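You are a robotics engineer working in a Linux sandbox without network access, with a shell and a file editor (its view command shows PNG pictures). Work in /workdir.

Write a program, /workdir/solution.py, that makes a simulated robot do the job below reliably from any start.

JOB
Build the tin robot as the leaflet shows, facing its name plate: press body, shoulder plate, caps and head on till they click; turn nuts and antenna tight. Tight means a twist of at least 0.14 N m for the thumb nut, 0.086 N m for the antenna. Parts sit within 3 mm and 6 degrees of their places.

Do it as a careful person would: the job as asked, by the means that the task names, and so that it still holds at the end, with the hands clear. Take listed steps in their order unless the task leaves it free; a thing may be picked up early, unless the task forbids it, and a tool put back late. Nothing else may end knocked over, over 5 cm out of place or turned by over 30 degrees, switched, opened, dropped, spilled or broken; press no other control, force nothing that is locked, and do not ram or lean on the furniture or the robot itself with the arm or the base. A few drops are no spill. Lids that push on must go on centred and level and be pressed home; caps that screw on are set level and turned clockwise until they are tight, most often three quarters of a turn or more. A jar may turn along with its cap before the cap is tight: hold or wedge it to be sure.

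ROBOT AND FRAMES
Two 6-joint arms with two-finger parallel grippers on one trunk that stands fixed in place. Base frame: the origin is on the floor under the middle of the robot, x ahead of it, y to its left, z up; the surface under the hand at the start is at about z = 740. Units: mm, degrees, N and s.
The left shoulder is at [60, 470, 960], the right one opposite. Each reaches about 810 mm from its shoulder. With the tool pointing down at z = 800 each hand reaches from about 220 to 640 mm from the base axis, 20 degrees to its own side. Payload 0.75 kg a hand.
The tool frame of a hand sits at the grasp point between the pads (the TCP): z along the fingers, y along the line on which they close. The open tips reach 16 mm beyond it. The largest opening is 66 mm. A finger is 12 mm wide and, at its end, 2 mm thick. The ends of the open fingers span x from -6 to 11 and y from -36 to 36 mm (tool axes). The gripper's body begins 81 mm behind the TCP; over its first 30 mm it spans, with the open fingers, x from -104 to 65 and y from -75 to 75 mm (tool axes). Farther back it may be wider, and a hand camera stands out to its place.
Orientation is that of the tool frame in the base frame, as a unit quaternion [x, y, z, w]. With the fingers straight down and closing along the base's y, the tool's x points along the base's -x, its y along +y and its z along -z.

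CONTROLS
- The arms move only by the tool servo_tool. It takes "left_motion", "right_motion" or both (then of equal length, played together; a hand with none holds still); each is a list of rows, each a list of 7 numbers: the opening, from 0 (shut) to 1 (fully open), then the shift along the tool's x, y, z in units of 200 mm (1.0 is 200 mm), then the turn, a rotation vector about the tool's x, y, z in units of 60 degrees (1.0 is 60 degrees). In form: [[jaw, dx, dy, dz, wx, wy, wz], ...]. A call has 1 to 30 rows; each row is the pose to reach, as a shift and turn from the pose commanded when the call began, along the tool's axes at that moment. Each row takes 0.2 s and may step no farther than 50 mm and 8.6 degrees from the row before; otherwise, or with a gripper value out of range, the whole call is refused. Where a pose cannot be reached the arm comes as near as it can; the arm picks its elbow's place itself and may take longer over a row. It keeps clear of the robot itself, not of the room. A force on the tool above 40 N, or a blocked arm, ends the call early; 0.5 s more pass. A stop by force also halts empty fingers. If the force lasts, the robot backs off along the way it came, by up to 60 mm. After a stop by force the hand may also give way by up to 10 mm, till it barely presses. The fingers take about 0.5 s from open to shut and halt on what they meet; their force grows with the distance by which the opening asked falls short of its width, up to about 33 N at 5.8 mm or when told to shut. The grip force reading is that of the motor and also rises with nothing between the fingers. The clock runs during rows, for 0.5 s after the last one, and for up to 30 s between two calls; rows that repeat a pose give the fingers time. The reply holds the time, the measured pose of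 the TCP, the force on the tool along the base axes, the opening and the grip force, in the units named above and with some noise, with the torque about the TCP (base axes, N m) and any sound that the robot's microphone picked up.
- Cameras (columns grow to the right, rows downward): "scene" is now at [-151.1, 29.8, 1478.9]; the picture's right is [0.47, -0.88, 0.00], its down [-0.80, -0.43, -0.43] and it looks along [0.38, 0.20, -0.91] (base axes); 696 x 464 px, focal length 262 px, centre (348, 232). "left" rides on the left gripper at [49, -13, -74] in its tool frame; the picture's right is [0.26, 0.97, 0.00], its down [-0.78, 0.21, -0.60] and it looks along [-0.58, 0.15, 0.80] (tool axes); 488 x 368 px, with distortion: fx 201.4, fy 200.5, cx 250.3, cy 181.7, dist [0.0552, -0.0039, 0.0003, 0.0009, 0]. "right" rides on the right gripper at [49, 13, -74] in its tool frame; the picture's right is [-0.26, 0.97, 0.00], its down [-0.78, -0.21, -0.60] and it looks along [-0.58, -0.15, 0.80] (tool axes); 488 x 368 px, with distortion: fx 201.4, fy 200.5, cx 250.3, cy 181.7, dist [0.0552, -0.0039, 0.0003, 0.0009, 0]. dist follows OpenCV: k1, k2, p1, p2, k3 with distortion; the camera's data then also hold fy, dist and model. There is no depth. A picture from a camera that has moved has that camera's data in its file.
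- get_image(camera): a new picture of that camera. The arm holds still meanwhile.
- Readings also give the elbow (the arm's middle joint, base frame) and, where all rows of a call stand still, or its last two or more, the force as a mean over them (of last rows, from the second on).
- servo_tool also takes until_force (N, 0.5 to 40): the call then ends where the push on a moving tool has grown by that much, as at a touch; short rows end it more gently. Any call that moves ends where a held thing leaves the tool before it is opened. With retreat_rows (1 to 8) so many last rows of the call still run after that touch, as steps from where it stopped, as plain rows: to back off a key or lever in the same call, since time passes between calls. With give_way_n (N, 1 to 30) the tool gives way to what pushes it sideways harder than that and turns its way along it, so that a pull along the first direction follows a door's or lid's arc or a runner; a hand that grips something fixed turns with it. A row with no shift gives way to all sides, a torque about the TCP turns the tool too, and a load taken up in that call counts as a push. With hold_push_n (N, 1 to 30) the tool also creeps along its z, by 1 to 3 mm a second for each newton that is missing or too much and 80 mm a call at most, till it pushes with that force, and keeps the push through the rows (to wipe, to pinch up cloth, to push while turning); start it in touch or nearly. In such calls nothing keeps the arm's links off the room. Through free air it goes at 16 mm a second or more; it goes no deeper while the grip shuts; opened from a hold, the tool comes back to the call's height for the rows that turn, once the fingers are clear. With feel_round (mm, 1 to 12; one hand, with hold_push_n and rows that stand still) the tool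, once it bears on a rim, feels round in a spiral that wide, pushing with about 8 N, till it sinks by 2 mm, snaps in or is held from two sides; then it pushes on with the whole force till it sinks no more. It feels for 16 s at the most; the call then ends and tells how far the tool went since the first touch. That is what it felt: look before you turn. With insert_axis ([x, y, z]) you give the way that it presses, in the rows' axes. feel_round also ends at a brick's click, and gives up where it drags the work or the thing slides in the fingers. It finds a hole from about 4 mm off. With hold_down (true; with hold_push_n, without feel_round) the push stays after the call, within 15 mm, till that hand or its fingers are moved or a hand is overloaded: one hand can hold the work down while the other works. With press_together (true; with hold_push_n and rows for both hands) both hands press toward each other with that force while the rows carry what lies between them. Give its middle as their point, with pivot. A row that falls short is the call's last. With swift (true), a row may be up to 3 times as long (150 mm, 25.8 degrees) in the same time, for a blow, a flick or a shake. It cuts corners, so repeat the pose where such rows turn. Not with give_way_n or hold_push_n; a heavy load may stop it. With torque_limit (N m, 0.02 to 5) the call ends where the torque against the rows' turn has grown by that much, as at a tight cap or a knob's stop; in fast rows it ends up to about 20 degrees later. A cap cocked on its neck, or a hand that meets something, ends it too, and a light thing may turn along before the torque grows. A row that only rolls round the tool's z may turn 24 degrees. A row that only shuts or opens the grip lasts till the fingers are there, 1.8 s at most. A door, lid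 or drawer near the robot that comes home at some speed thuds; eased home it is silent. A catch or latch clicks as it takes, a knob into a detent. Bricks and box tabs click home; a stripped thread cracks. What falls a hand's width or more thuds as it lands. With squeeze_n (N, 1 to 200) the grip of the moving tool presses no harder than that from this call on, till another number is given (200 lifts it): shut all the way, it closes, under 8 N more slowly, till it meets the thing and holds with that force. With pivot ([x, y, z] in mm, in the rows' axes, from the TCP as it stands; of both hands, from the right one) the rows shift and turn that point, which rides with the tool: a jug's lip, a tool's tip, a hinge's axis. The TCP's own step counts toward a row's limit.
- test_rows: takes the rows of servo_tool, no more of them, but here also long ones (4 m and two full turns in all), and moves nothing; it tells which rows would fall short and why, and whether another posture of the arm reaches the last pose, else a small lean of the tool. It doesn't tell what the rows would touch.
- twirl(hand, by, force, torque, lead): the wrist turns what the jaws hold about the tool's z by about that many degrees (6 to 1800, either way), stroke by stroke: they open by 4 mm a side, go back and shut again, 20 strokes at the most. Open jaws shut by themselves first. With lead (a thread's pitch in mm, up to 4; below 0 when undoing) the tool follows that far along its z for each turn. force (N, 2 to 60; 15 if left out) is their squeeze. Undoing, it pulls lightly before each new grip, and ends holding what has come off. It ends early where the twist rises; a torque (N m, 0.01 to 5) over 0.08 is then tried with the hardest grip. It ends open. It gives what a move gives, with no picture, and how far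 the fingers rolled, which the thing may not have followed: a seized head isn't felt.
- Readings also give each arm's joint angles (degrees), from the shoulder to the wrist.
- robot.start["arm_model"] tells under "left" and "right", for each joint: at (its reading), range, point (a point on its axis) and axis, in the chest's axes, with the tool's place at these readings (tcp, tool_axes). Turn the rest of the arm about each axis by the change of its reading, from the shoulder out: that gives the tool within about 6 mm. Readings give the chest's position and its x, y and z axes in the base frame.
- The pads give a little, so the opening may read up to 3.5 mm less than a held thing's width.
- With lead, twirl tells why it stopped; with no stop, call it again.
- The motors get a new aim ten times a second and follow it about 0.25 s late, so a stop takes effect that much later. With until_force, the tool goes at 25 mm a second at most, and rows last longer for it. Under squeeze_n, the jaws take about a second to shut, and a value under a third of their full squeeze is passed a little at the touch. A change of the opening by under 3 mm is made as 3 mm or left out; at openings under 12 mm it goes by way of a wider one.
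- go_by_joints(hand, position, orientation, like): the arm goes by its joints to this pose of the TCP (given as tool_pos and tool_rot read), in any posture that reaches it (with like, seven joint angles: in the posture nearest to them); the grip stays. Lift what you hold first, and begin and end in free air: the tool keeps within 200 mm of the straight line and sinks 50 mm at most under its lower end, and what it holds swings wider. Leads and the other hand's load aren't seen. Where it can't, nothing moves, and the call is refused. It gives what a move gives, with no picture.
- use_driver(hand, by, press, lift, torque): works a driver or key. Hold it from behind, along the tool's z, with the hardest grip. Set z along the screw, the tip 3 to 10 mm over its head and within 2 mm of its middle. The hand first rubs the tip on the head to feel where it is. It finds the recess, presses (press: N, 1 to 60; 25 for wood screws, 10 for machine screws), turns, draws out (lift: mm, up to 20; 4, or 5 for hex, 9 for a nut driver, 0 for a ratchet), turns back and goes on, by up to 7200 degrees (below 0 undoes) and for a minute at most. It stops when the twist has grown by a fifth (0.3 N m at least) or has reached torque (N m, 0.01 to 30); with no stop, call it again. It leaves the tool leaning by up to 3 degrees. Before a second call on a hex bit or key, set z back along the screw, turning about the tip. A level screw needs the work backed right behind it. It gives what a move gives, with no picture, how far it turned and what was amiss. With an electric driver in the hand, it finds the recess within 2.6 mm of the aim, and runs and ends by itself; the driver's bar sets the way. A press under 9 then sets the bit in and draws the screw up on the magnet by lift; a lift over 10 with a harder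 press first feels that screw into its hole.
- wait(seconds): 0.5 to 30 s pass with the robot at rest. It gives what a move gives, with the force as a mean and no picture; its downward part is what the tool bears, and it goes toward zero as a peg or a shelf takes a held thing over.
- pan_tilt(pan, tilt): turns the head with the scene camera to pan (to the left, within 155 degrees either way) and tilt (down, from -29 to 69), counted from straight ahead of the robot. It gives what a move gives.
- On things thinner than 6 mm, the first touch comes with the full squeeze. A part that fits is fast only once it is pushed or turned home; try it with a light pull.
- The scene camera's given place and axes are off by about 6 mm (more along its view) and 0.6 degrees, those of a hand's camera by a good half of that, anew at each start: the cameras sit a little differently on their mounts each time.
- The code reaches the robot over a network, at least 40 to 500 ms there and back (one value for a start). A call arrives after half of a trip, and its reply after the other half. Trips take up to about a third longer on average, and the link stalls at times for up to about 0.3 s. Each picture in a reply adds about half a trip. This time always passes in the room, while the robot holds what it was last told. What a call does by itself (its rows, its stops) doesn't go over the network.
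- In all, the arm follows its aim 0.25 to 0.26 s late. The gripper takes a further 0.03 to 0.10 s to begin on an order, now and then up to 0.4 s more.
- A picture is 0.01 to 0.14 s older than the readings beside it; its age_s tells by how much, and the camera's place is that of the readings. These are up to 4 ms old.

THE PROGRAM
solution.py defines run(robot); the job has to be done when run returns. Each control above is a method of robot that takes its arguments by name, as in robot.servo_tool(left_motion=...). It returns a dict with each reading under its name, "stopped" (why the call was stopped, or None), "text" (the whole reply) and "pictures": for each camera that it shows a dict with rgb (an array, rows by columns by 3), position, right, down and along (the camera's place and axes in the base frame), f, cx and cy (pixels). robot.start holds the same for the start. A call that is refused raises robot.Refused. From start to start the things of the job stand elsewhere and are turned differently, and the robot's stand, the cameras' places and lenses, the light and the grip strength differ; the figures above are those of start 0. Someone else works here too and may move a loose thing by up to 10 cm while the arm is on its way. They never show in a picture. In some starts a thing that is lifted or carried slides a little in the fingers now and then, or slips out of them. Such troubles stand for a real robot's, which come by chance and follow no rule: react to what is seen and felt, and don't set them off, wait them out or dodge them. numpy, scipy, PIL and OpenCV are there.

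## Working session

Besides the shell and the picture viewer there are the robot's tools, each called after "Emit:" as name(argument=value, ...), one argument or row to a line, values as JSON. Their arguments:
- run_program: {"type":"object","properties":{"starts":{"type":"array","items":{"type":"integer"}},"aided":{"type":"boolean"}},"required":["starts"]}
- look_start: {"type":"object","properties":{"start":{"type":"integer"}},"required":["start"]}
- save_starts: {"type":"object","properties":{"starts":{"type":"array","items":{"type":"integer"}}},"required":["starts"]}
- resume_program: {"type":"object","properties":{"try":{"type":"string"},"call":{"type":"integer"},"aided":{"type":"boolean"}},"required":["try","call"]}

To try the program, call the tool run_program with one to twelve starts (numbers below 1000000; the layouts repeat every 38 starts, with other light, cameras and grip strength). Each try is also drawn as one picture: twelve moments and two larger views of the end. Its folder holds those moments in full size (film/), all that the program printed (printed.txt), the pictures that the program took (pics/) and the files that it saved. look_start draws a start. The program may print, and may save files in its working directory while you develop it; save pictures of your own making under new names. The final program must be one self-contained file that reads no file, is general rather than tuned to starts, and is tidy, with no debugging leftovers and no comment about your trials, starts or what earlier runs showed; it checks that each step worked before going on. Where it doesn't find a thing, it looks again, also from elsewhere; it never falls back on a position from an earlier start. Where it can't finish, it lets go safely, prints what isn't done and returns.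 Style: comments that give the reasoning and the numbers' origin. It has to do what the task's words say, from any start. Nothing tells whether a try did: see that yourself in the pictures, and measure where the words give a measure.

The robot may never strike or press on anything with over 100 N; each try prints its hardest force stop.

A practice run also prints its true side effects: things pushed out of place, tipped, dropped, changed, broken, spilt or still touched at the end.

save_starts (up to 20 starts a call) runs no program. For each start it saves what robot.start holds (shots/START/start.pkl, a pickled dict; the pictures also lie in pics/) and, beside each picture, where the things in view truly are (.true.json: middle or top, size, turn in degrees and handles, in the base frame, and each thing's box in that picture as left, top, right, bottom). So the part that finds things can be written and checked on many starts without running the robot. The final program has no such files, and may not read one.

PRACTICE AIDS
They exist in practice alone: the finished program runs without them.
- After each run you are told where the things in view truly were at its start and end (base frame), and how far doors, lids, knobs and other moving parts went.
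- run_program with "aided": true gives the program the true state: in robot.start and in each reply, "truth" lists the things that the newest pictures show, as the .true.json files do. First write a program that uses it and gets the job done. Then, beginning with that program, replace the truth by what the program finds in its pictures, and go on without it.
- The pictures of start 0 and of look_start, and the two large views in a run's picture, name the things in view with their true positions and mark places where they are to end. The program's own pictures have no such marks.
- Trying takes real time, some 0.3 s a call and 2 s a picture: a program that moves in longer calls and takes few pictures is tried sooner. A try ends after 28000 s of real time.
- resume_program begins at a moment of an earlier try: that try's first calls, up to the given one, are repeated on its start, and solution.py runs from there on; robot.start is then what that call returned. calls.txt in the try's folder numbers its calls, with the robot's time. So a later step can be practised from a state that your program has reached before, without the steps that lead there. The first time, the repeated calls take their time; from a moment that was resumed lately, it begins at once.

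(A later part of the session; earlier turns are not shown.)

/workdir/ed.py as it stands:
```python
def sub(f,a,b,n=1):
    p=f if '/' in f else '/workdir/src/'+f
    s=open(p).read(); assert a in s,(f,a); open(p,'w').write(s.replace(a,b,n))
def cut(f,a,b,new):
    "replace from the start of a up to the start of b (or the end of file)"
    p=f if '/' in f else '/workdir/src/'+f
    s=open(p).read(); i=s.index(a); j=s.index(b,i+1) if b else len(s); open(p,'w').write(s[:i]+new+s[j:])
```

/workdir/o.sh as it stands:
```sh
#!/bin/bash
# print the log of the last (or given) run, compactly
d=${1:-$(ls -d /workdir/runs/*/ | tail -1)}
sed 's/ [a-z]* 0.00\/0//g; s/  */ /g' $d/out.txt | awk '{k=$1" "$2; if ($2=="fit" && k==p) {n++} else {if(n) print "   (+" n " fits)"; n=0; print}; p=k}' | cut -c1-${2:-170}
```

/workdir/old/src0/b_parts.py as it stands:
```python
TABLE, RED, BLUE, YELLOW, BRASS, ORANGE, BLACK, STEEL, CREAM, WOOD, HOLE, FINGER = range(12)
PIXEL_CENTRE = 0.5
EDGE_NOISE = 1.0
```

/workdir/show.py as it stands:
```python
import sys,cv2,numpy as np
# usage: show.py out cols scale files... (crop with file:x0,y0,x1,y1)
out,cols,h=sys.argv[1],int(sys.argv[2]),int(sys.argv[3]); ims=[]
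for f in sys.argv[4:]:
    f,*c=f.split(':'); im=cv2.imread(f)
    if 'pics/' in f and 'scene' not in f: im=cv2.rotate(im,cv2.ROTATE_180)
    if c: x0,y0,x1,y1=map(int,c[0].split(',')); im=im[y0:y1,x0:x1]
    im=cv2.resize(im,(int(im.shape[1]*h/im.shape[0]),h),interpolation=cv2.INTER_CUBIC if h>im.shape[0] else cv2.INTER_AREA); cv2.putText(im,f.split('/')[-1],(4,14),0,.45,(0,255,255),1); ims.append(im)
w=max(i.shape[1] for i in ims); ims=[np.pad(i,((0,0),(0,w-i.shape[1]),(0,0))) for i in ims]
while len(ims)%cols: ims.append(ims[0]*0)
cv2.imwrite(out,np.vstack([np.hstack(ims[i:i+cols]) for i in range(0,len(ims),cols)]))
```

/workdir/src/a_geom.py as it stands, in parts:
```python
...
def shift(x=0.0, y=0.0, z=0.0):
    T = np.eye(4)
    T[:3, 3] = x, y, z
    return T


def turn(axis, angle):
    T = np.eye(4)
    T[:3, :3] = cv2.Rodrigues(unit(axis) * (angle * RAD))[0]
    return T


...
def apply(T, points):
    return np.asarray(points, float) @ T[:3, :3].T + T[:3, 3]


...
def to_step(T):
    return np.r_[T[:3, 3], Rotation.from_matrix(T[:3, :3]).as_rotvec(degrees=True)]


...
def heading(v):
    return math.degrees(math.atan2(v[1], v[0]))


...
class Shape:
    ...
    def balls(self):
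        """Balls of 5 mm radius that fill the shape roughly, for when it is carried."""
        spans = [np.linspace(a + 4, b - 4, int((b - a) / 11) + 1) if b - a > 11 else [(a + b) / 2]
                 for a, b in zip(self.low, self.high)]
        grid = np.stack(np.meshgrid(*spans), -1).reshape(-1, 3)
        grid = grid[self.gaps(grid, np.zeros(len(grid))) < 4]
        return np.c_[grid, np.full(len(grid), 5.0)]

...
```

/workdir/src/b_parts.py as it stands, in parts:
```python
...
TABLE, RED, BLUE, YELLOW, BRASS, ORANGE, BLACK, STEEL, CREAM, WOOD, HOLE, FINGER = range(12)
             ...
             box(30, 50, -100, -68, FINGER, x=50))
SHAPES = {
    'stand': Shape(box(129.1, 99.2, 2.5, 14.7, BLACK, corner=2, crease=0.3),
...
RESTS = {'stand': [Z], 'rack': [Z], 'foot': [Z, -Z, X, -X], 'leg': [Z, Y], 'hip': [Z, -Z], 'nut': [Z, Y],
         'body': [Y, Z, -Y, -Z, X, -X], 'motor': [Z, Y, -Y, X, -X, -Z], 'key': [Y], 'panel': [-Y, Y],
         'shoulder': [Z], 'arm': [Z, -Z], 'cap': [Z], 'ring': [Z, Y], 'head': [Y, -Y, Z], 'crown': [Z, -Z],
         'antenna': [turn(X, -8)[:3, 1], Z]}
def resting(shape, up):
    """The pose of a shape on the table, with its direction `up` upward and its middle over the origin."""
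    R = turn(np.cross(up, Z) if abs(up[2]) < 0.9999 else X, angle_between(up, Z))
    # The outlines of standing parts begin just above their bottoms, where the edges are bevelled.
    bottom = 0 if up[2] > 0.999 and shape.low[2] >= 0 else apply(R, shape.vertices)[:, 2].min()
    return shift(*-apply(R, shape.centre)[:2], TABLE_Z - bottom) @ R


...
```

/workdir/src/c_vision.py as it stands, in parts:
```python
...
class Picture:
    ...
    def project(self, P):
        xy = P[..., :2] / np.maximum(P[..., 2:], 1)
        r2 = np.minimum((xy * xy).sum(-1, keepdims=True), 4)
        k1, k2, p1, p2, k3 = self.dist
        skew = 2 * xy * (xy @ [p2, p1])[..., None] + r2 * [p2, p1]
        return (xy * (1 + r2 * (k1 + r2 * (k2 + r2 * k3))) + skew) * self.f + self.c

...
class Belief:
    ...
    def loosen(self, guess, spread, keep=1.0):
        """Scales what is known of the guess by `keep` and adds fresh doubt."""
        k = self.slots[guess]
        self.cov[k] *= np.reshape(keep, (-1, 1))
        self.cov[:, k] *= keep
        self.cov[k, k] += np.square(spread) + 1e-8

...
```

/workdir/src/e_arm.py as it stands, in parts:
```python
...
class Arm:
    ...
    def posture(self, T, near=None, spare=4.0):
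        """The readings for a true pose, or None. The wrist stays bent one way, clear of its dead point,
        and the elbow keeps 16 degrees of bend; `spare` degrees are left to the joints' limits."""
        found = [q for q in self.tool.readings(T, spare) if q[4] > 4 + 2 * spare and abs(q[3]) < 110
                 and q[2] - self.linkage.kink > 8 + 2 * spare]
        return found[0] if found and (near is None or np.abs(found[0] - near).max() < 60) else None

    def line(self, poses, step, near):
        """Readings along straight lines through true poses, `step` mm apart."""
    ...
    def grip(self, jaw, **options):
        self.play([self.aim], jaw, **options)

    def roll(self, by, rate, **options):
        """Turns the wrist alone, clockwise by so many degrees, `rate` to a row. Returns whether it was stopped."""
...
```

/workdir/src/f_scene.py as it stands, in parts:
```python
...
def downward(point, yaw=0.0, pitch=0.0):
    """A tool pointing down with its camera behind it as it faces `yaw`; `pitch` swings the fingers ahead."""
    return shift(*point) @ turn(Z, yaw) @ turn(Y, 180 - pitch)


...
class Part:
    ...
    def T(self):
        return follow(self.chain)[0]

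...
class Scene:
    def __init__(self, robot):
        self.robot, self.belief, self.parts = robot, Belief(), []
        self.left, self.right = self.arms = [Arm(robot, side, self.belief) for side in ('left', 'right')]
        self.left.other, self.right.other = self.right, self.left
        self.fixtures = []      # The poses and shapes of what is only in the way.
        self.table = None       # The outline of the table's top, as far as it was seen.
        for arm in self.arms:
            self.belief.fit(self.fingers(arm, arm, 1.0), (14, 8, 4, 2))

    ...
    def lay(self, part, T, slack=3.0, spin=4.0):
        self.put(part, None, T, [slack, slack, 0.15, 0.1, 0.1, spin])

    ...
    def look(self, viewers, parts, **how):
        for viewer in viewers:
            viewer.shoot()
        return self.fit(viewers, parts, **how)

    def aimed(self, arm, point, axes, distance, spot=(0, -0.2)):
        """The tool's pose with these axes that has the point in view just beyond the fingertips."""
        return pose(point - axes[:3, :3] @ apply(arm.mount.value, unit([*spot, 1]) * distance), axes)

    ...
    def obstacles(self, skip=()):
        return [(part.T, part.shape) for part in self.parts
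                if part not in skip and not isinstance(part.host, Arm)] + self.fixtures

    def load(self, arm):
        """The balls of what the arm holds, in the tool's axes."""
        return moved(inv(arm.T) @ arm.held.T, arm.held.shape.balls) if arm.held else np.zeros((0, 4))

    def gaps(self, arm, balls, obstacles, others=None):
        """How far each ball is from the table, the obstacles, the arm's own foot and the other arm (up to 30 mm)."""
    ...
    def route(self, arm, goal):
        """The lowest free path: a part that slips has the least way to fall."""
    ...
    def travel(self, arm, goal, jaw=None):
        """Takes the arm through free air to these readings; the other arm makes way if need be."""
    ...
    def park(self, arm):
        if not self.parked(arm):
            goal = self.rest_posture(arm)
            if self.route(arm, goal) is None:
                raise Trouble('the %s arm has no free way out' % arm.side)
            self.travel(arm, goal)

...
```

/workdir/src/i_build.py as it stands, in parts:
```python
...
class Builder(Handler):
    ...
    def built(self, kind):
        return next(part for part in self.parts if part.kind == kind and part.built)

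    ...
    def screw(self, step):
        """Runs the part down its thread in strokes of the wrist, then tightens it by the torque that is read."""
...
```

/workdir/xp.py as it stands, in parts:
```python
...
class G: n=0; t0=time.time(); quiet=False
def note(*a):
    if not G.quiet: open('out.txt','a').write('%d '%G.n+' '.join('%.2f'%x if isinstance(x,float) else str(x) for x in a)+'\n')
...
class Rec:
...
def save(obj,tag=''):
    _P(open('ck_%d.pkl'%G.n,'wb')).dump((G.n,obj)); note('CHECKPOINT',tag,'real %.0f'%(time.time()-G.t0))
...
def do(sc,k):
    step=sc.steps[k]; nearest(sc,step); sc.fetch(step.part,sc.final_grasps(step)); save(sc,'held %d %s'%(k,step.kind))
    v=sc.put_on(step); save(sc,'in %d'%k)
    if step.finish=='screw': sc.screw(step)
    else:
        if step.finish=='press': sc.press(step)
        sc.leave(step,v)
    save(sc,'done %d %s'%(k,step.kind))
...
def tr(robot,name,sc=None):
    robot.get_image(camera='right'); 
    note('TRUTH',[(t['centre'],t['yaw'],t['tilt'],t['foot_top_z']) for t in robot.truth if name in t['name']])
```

View /workdir/v/a.png

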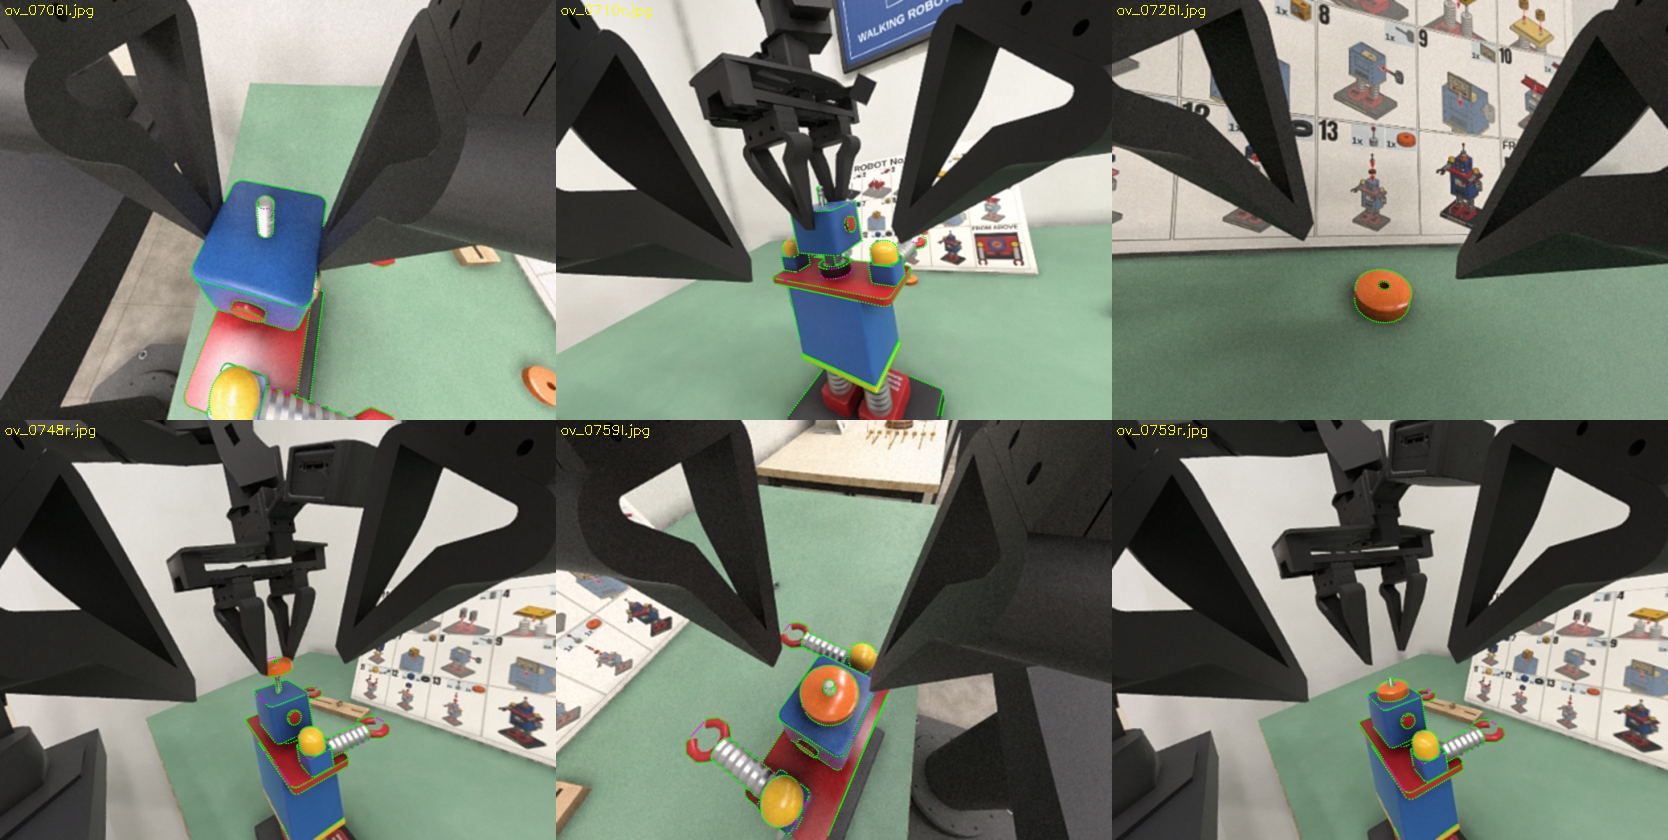

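```bash
cd /workdir && python - <<'EOF'
from ed import *
sub('b_parts.py',"SHAPES = {","""# The robot's own deck in the base frame, as far as test_rows reports it.
DECK = Shape(box(600, 1200, 0, 837, BLACK, x=-121))
SHAPES = {""")
sub('f_scene.py',"        self.fixtures = []      # The poses and shapes of what is only in the way.","        self.fixtures = [(np.eye(4), DECK)]     # The poses and shapes of what is only in the way.")
EOF
cat > solution.py <<'EOF'
import sys; sys.path.insert(0,'/workdir')
from xp import *
def run(robot):
    robot=Rec(robot); sc=load('041_start4/ck_760.pkl',robot); L,R=sc.arms
    sc.fixtures.append((np.eye(4),DECK))
    p=[p for p in sc.parts if p.kind=='antenna'][0]
    sc.lay(p,shift(596,-112)@turn(Z,69)@resting(p.shape,RESTS['antenna'][0]))
    for k,n in ((19,'antenna'),):
        do(sc,k); tr(robot,n)
    head=sc.built('head'); body=sc.built('body'); f=heading(head.T[:3,1]); n=0
    for pitch in (30,20,10,0):
        for d in (0,-20,20,-40,40):
            for dist in (150,180):
                q=L.posture(sc.aimed(L,head.centre-15*Z,downward(head.centre,f+d,pitch),dist))
                if n<3 and q is not None and sc.gaps(L,L.balls(q,66),sc.obstacles()).min()>12 and sc.route(L,q) is not None:
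                    sc.travel(L,q,66); sc.look([L],[head,body,sc.built('shoulder')]); save(sc,'front'); n+=1; break
    sc.park(L); robot.get_image(camera='scene')
EOF
```

```text
(no output)
```

Emit:
resume_program(
  try="041_start4",
  call=760,
  aided=true,
)

```text
start 4: the program ran to its end; ended at 1728 s after 88 calls; force stops 0; side effects: none; picture: runs/046_start4/film.png
truly, at the start (base frame, mm): robot stand middle [473.0, 48.0, 790.0], turned 89.0 degrees; robot foot middle [609.0, 535.0, 748.0], turned 17.0 degrees; robot leg middle [460.0, 176.0, 763.0], turned -55.0 degrees; robot foot middle [472.0, 274.0, 748.0], turned 100.0 degrees; robot leg middle [596.0, 176.0, 763.0], turned -75.0 degrees; hip plate middle [346.0, 111.0, 745.0], turned -47.0 degrees; spring motor middle [315.0, 293.0, 757.0], turned 157.0 degrees; chest panel middle [631.0, 401.0, 761.0], turned -84.0 degrees; winding key middle [639.0, 328.0, 763.0], turned -84.0 degrees; robot arm middle [423.0, -224.0, 748.0], turned -83.0 degrees; robot arm middle [579.0, 4.0, 748.0], turned -1.0 degrees; neck ring middle [418.0, -162.0, 745.0], turned -12.0 degrees; crown disc middle [647.0, 157.0, 745.0], turned -103.0 degrees; thumb nut middle [406.0, 301.0, 747.0], turned 54.0 degrees; thumb nut middle [534.0, 212.0, 747.0], turned -36.0 degrees; robot body middle [440.0, 504.0, 768.0], turned 105.0 degrees
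truly, at the end (base frame, mm): robot stand middle [366.0, 178.0, 790.0], turned 78.0 degrees; robot foot middle [377.0, 198.0, 764.0], turned 78.0 degrees; robot leg middle [356.0, 158.0, 795.0], turned -109.0 degrees; robot foot middle [367.0, 155.0, 764.0], turned 78.0 degrees; robot leg middle [365.0, 201.0, 795.0], turned -132.0 degrees; hip plate middle [361.0, 179.0, 823.0], turned -102.0 degrees; chest panel middle [382.0, 175.0, 869.0], turned 78.0 degrees; winding key middle [365.0, 215.0, 869.0], turned 78.0 degrees; robot arm middle [404.0, 221.0, 909.0], turned 77.0 degrees; robot arm middle [383.0, 122.0, 909.0], turned 78.0 degrees; neck ring middle [361.0, 179.0, 906.0], turned -72.0 degrees; crown disc middle [361.0, 178.0, 955.0], turned 15.0 degrees; robot body middle [361.0, 179.0, 859.0], turned 78.0 degrees; shoulder plate middle [361.0, 179.0, 907.0], turned 78.0 degrees; shoulder cap middle [350.0, 129.0, 925.0], turned 49.0 degrees; shoulder cap middle [371.0, 229.0, 925.0], turned 145.0 degrees
```

```bash
cd /workdir; ./o.sh runs/046_start4 200| tail -n +18
```

```text
786 in hand [ 0.17 -2.14 -3.28 -1.44 -0.31 0.33] 16.10
787 set down miss [ 0.08 1.85 0.27 -0.24 0.15 -0.18] [-4.8 -6.3 3.2]
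789 move antenna left [0. 0. 8.5] 165 0 [323.83 28.34 762.82] False
792 fit l antenna 0.69/55 jump 0.3
793 grasp miss [ 0.16 0.28 -0.44 0.04 0.13 0.15] [ 1.1 -1.2 2.4] [ 0.03 0.13 -0.13 0.12 0.07 -0.16]
796 fit l antenna 0.71/78 jump 0.7
796 in hand [ 0.1 -0.16 -0.63 -0.44 -0.22 0.06] 16.60
796 CHECKPOINT held 19 antenna real 85
798 fit l antenna 0.80/78 head 0.77/80 arm 0.69/50 arm 0.61/22 crown 0.85/39 body 0.86/15 shoulder 0.85/104 jump 0.8
798 in hand [ 0.09 -0.24 -0.39 -0.32 -0.24 0.13] 16.60
803 fit lr antenna 0.79/109 head 0.76/146 arm 0.70/72 arm 0.72/78 ring 0.24/4 crown 0.84/42 body 0.84/31 shoulder 0.84/170 jump 1.3
803 in hand [-0.01 -0.61 -0.19 -0.58 -0.14 0.14] 16.60
803 lined up 13.62 [-1.08 0.21 0. 0.26 -0.41 0.09] [0.2 0.29 0.39 0.43 0.31 1.09]
804 peck depth -0.3 push 11.9 [-0.18 -1.33 0. -0.33 0.2 0.15] [0. 0. 0.]
805 peck depth 4.9 push 5.5 [-0.1 0.62 0. -0. -0.01 0.18] [0.09 0.67 0. ]
806 slid 2.50 2.40 [-0.1 0.61 0. -0.01 -0.02 0.18] 6.11
808 fit lr antenna 0.76/109 head 0.76/152 arm 0.69/74 arm 0.72/78 ring 0.29/5 crown 0.85/41 body 0.84/32 shoulder 0.84/173 jump 1.7
808 in hand [ 0.01 -0.65 0.08 -1.16 -0.09 0.17] 16.60
808 in place 3.01 [-0.33 0.08 0. 0.36 -0.39 0.26]
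808 CHECKPOINT in 19 real 129
812 fit l head 0.73/83 arm 0.71/31 arm 0.61/44 crown 0.82/40 body 0.81/18 shoulder 0.82/101 antenna 0.71/100 jump 3.0
815 stroke 3.47 [-0.74 1.74 -3.42] 17.20 -134.54 0.11 False
818 fit l head 0.75/78 arm 0.72/30 arm 0.61/44 crown 0.82/39 body 0.81/17 shoulder 0.82/100 antenna 0.69/101 jump 1.9
821 stroke 2.91 [ 0.43 0.68 -0.82] 16.40 -134.34 0.08 False
824 fit l head 0.75/82 arm 0.71/32 arm 0.60/45 crown 0.82/40 body 0.81/19 shoulder 0.81/101 antenna 0.68/100 jump 3.1
827 stroke 2.34 [-0.24 1.53 -1.04] 16.60 -133.91 0.11 False
830 fit l head 0.73/82 arm 0.70/29 arm 0.60/43 crown 0.82/40 body 0.79/18 shoulder 0.80/102 antenna 0.67/98 jump 3.1
833 >> servo_tool stopped in row 16 (left hand): the torque grew by the amount asked; the commanded pose is now the measured one
833 stroke 1.70 [-0.44 0.5 -1.42] 16.40 -63.69 -0.13 True
835 twist 0.22 -65.88 -66.58
836 twist 0.28 -68.79 -69.58
838 CHECKPOINT done 19 antenna real 307
839 TRUTH [([361.0, 178.0, 983.0], -45.0, 1, [959.0, 1006.0])]
842 fit l head 0.72/103 body 0.85/47 shoulder 0.77/83 jump 1.4
842 CHECKPOINT front real 315
844 fit l head 0.75/85 body 0.85/72 shoulder 0.80/80 jump 1.8
844 CHECKPOINT front real 325
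846 fit l head 0.64/111 body 0.84/42 shoulder 0.75/90 jump 1.6
846 CHECKPOINT front real 329
```

```bash
cd /workdir && python show.py v/a.png 3 500 runs/046_start4/ov_084[246]l.jpg
```

```text
(no output)
```

View /workdir/v/a.png

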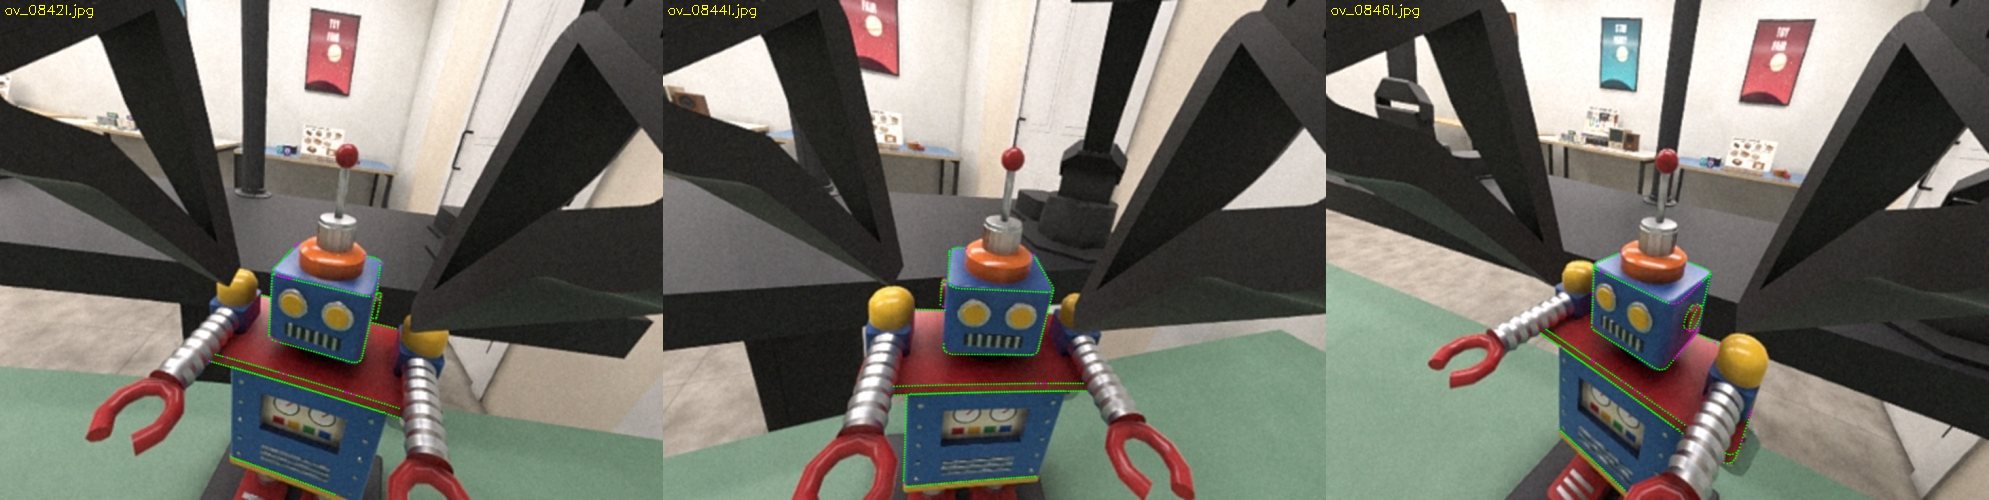

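```bash
cd /workdir && cat > t.py <<'EOF'
from xp import *
class Fake:
    start=pickle.load(open('shots/4/start.pkl','rb')); Refused=KeyError
G.quiet=True
sc=load('046_start4/ck_844.pkl',Fake); L,R=sc.arms
C=L.T@L.mount.value; ims=[]
for k,y,w,h in (('head',-20.8,30,45),('body',-28,45,75)):
    T=inv(C)@sc.built(k).T
    xs,zs=np.meshgrid(np.arange(-w,w,.125),np.arange(h,0,-.125))
    uv=L.picture.project(apply(T,np.stack([xs,xs*0+y,zs],-1).reshape(-1,3))).reshape(*xs.shape,2).astype(np.float32)
    im=cv2.remap(L.picture.rgb[:,:,::-1].astype(np.uint8),uv,None,cv2.INTER_CUBIC)
    for x in range(-40,41,10): cv2.line(im,(int((x+w)*8),0),(int((x+w)*8),600),(255,255,255),1)
    for z in range(0,80,10): cv2.line(im,(0,int((h-z)*8)),(800,int((h-z)*8)),(255,255,255),1)
    ims.append(np.pad(im,((600-len(im),0),(0,5),(0,0))))
cv2.imwrite('v/a.png',np.hstack(ims))
EOF
python t.py
cat > solution.py <<'EOF'
import sys; sys.path.insert(0,'/workdir')
from xp import *
def run(robot):
    robot=Rec(robot); sc=load('046_start4/ck_808.pkl',robot); L,R=sc.arms
    step=sc.steps[19]; step.torque0=step.torque
    def tighten(step):
        L.grip(0,squeeze_n=200)
        for k in range(25):
            if abs(L.aim[5])>170: break
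            L.roll(3,1.5); note('twist',L.twist,L.q[5],L.aim[5],L.opening)
        return True
    sc.tighten=tighten
    sc.screw(step); tr(robot,'antenna'); tr(robot,'stand')
EOF
```

```text
(no output)
```

Emit:
resume_program(
  try="046_start4",
  call=808,
  aided=true,
)

```text
start 4: the program ran to its end; ended at 1740 s after 55 calls; force stops 0; side effects: none; picture: runs/047_start4/film.png
truly, at the start (base frame, mm): robot stand middle [473.0, 48.0, 790.0], turned 89.0 degrees; robot foot middle [609.0, 535.0, 748.0], turned 17.0 degrees; robot leg middle [460.0, 176.0, 763.0], turned -55.0 degrees; robot foot middle [472.0, 274.0, 748.0], turned 100.0 degrees; robot leg middle [596.0, 176.0, 763.0], turned -75.0 degrees; hip plate middle [346.0, 111.0, 745.0], turned -47.0 degrees; spring motor middle [315.0, 293.0, 757.0], turned 157.0 degrees; chest panel middle [631.0, 401.0, 761.0], turned -84.0 degrees; winding key middle [639.0, 328.0, 763.0], turned -84.0 degrees; robot arm middle [423.0, -224.0, 748.0], turned -83.0 degrees; robot arm middle [579.0, 4.0, 748.0], turned -1.0 degrees; neck ring middle [418.0, -162.0, 745.0], turned -12.0 degrees; crown disc middle [647.0, 157.0, 745.0], turned -103.0 degrees; thumb nut middle [406.0, 301.0, 747.0], turned 54.0 degrees; thumb nut middle [534.0, 212.0, 747.0], turned -36.0 degrees; robot body middle [440.0, 504.0, 768.0], turned 105.0 degrees
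truly, at the end (base frame, mm): robot stand middle [366.0, 178.0, 790.0], turned 78.0 degrees; robot foot middle [377.0, 198.0, 764.0], turned 78.0 degrees; robot leg middle [356.0, 158.0, 795.0], turned -109.0 degrees; robot foot middle [367.0, 155.0, 764.0], turned 78.0 degrees; robot leg middle [365.0, 201.0, 795.0], turned -132.0 degrees; hip plate middle [361.0, 179.0, 823.0], turned -102.0 degrees; robot arm middle [404.0, 221.0, 909.0], turned 77.0 degrees; robot arm middle [383.0, 122.0, 909.0], turned 77.0 degrees; crown disc middle [361.0, 179.0, 955.0], turned 12.0 degrees; robot body middle [361.0, 179.0, 859.0], turned 78.0 degrees; shoulder plate middle [361.0, 179.0, 907.0], turned 78.0 degrees; shoulder cap middle [350.0, 129.0, 925.0], turned 48.0 degrees; shoulder cap middle [371.0, 229.0, 925.0], turned 145.0 degrees; robot head middle [361.0, 179.0, 940.0], turned 73.0 degrees; antenna middle [361.0, 179.0, 983.0], turned -56.0 degrees; slotted parts holder middle [636.0, 362.0, 753.0], turned -83.0 degrees
```

```bash
cd /workdir; ./o.sh runs/047_start4 200| grep -v fit
```

```text
815 stroke 3.38 [ 0.15 1.71 -1.66] 17.20 -134.66 0.04 False
821 stroke 2.93 [ 0.48 0.77 -1.19] 16.40 -134.79 0.05 False
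827 stroke 1.98 [-0.75 1.32 -0.63] 16.60 -134.70 0.08 False
833 >> servo_tool stopped in row 15 (left hand): the torque grew by the amount asked; the commanded pose is now the measured one
833 stroke 1.48 [-1.27 0.84 -1.37] 16.40 -62.51 -0.14 True
835 twist 0.19 -63.96 -65.40 16.10
836 twist 0.26 -66.86 -68.40 16.10
837 twist 0.30 -69.72 -71.40 16.10
838 twist 0.31 -72.92 -74.40 16.10
839 twist 0.33 -75.85 -77.40 16.10
840 twist 0.34 -78.70 -80.40 16.10
841 twist 0.34 -81.45 -83.40 16.10
842 twist 0.28 -84.60 -86.40 16.40
843 twist 0.29 -87.79 -89.40 16.60
844 twist 0.32 -90.58 -92.40 16.60
845 twist 0.30 -93.74 -95.40 16.90
846 twist 0.27 -97.01 -98.40 16.90
847 twist 0.24 -99.83 -101.40 16.90
848 twist 0.20 -102.93 -104.40 16.90
849 twist 0.18 -106.22 -107.40 16.90
850 twist 0.17 -108.91 -110.40 16.60
851 twist 0.16 -112.14 -113.40 16.40
852 twist 0.15 -115.20 -116.40 16.40
853 twist 0.10 -118.19 -119.40 16.10
854 twist 0.22 -120.93 -122.40 16.10
855 twist 0.27 -123.87 -125.40 16.10
856 twist 0.35 -127.26 -128.40 16.10
857 twist 0.28 -130.13 -131.40 16.40
858 twist 0.34 -132.71 -134.40 16.40
859 twist 0.35 -136.02 -137.40 16.60
862 TRUTH [([361.0, 179.0, 983.0], -56.0, 0, [960.0, 1006.0])]
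863 TRUTH [([366.0, 178.0, 790.0], 78.0, 0, [740.0, 840.0])]
```

View /workdir/v/a.png

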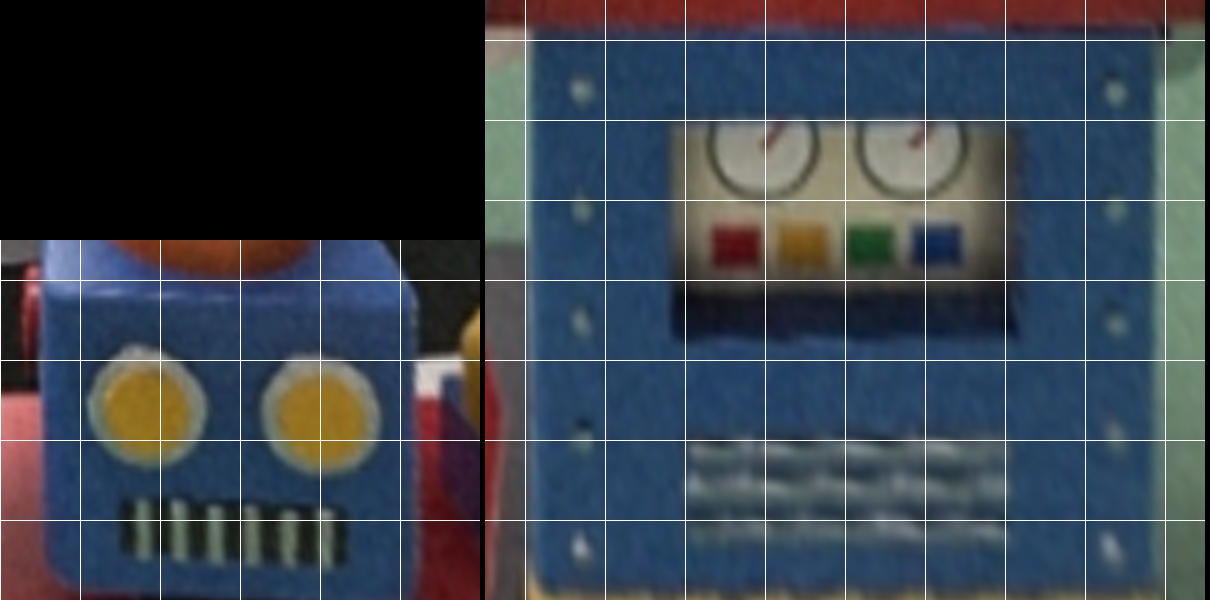

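```bash
cd /workdir && cat > solution.py <<'EOF'
import sys; sys.path.insert(0,'/workdir')
from xp import *
def run(robot):
    robot=Rec(robot); sc=load('046_start4/ck_846.pkl',robot); L,R=sc.arms
    for cam in ('left','right','scene'):
        robot.get_image(camera=cam); note(cam,[(t['name'],t['centre'],t['yaw'],t['tilt']) for t in robot.truth if t['name'] in('robot head','antenna','shoulder plate','crown disc')])
    head=sc.built('head'); sc.belief.loosen(head.guess,[1,1,1,2,2,4]); sc.look([L],[head,sc.built('body'),sc.built('shoulder')]); note(to_step(inv(sc.built('shoulder').T)@head.T))
EOF
```

```text
(no output)
```

Emit:
resume_program(
  try="046_start4",
  call=846,
  aided=true,
)

```text
start 4: the program ran to its end; ended at 1727 s after 4 calls; force stops 0; side effects: none; picture: runs/048_start4/film.png
truly, at the start (base frame, mm): robot stand middle [473.0, 48.0, 790.0], turned 89.0 degrees; robot foot middle [609.0, 535.0, 748.0], turned 17.0 degrees; robot leg middle [460.0, 176.0, 763.0], turned -55.0 degrees; robot foot middle [472.0, 274.0, 748.0], turned 100.0 degrees; robot leg middle [596.0, 176.0, 763.0], turned -75.0 degrees; hip plate middle [346.0, 111.0, 745.0], turned -47.0 degrees; spring motor middle [315.0, 293.0, 757.0], turned 157.0 degrees; chest panel middle [631.0, 401.0, 761.0], turned -84.0 degrees; winding key middle [639.0, 328.0, 763.0], turned -84.0 degrees; robot arm middle [423.0, -224.0, 748.0], turned -83.0 degrees; robot arm middle [579.0, 4.0, 748.0], turned -1.0 degrees; neck ring middle [418.0, -162.0, 745.0], turned -12.0 degrees; crown disc middle [647.0, 157.0, 745.0], turned -103.0 degrees; thumb nut middle [406.0, 301.0, 747.0], turned 54.0 degrees; thumb nut middle [534.0, 212.0, 747.0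], turned -36.0 degrees; robot body middle [440.0, 504.0, 768.0], turned 105.0 degrees
truly, at the end (base frame, mm): robot stand middle [366.0, 178.0, 790.0], turned 78.0 degrees; robot foot middle [377.0, 198.0, 764.0], turned 78.0 degrees; robot leg middle [356.0, 158.0, 795.0], turned -109.0 degrees; robot foot middle [367.0, 155.0, 764.0], turned 78.0 degrees; robot leg middle [365.0, 201.0, 795.0], turned -132.0 degrees; hip plate middle [361.0, 179.0, 823.0], turned -102.0 degrees; chest panel middle [382.0, 175.0, 869.0], turned 78.0 degrees; winding key middle [365.0, 215.0, 869.0], turned 78.0 degrees; robot arm middle [404.0, 221.0, 909.0], turned 77.0 degrees; robot arm middle [383.0, 122.0, 909.0], turned 78.0 degrees; neck ring middle [361.0, 179.0, 906.0], turned -72.0 degrees; crown disc middle [361.0, 178.0, 955.0], turned 15.0 degrees; robot body middle [361.0, 179.0, 859.0], turned 78.0 degrees; shoulder plate middle [361.0, 179.0, 907.0], turned 78.0 degrees; shoulder cap middle [350.0, 129.0, 925.0], turned 49.0 degrees; shoulder cap middle [371.0, 229.0, 925.0], turned 145.0 degrees
```

```bash
cd /workdir; ./o.sh $(ls -d runs/* | tail -1) 400
```

```text
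847 left [('crown disc', [361.0, 178.0, 955.0], 15.0, 1), ('shoulder plate', [361.0, 179.0, 907.0], 78.0, 0)]
848 right [('crown disc', [361.0, 178.0, 955.0], 15.0, 1), ('shoulder plate', [361.0, 179.0, 907.0], 78.0, 0)]
849 scene [('crown disc', [361.0, 178.0, 955.0], 15.0, 1), ('shoulder plate', [361.0, 179.0, 907.0], 78.0, 0)]
850 fit l head 0.68/115 body 0.84/42 shoulder 0.75/91 jump 2.0
850 [ 0.64 -0.89 23.83 -0.61 -1.59 -4.61]
```

```bash
cd /workdir && python - <<'EOF'
import json,numpy as np
rows=[]
for s in range(38):
    T=json.load(open('shots/%d/pics/000_scene.true.json'%s))['things']
    t=min(T,key=lambda t:t['centre'][0]); rows.append((t['centre'][0],s,t['name'],t['centre'][1]))
print(sorted(rows)[:12])
EOF
python show.py v/a.png 4 330 $(for s in 0 1 2 5 6 7 8 9 10 11 12 3; do ls runs/045_start$s/pics/*_scene.png | tail -1; done)
```

```text
[(200.0, 17, 'robot leg', 277.0), (218.0, 25, 'spring motor', 347.0), (250.0, 33, 'thumb nut', 369.0), (255.0, 29, 'thumb nut', 211.0), (255.0, 34, 'crown disc', -339.0), (256.0, 35, 'robot arm', -262.0), (257.0, 16, 'thumb nut', 257.0), (266.0, 23, 'robot leg', 409.0), (267.0, 37, 'robot foot', 122.0), (268.0, 10, 'robot foot', -74.0), (268.0, 24, 'robot foot', 236.0), (273.0, 9, 'robot foot', 198.0)]
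```

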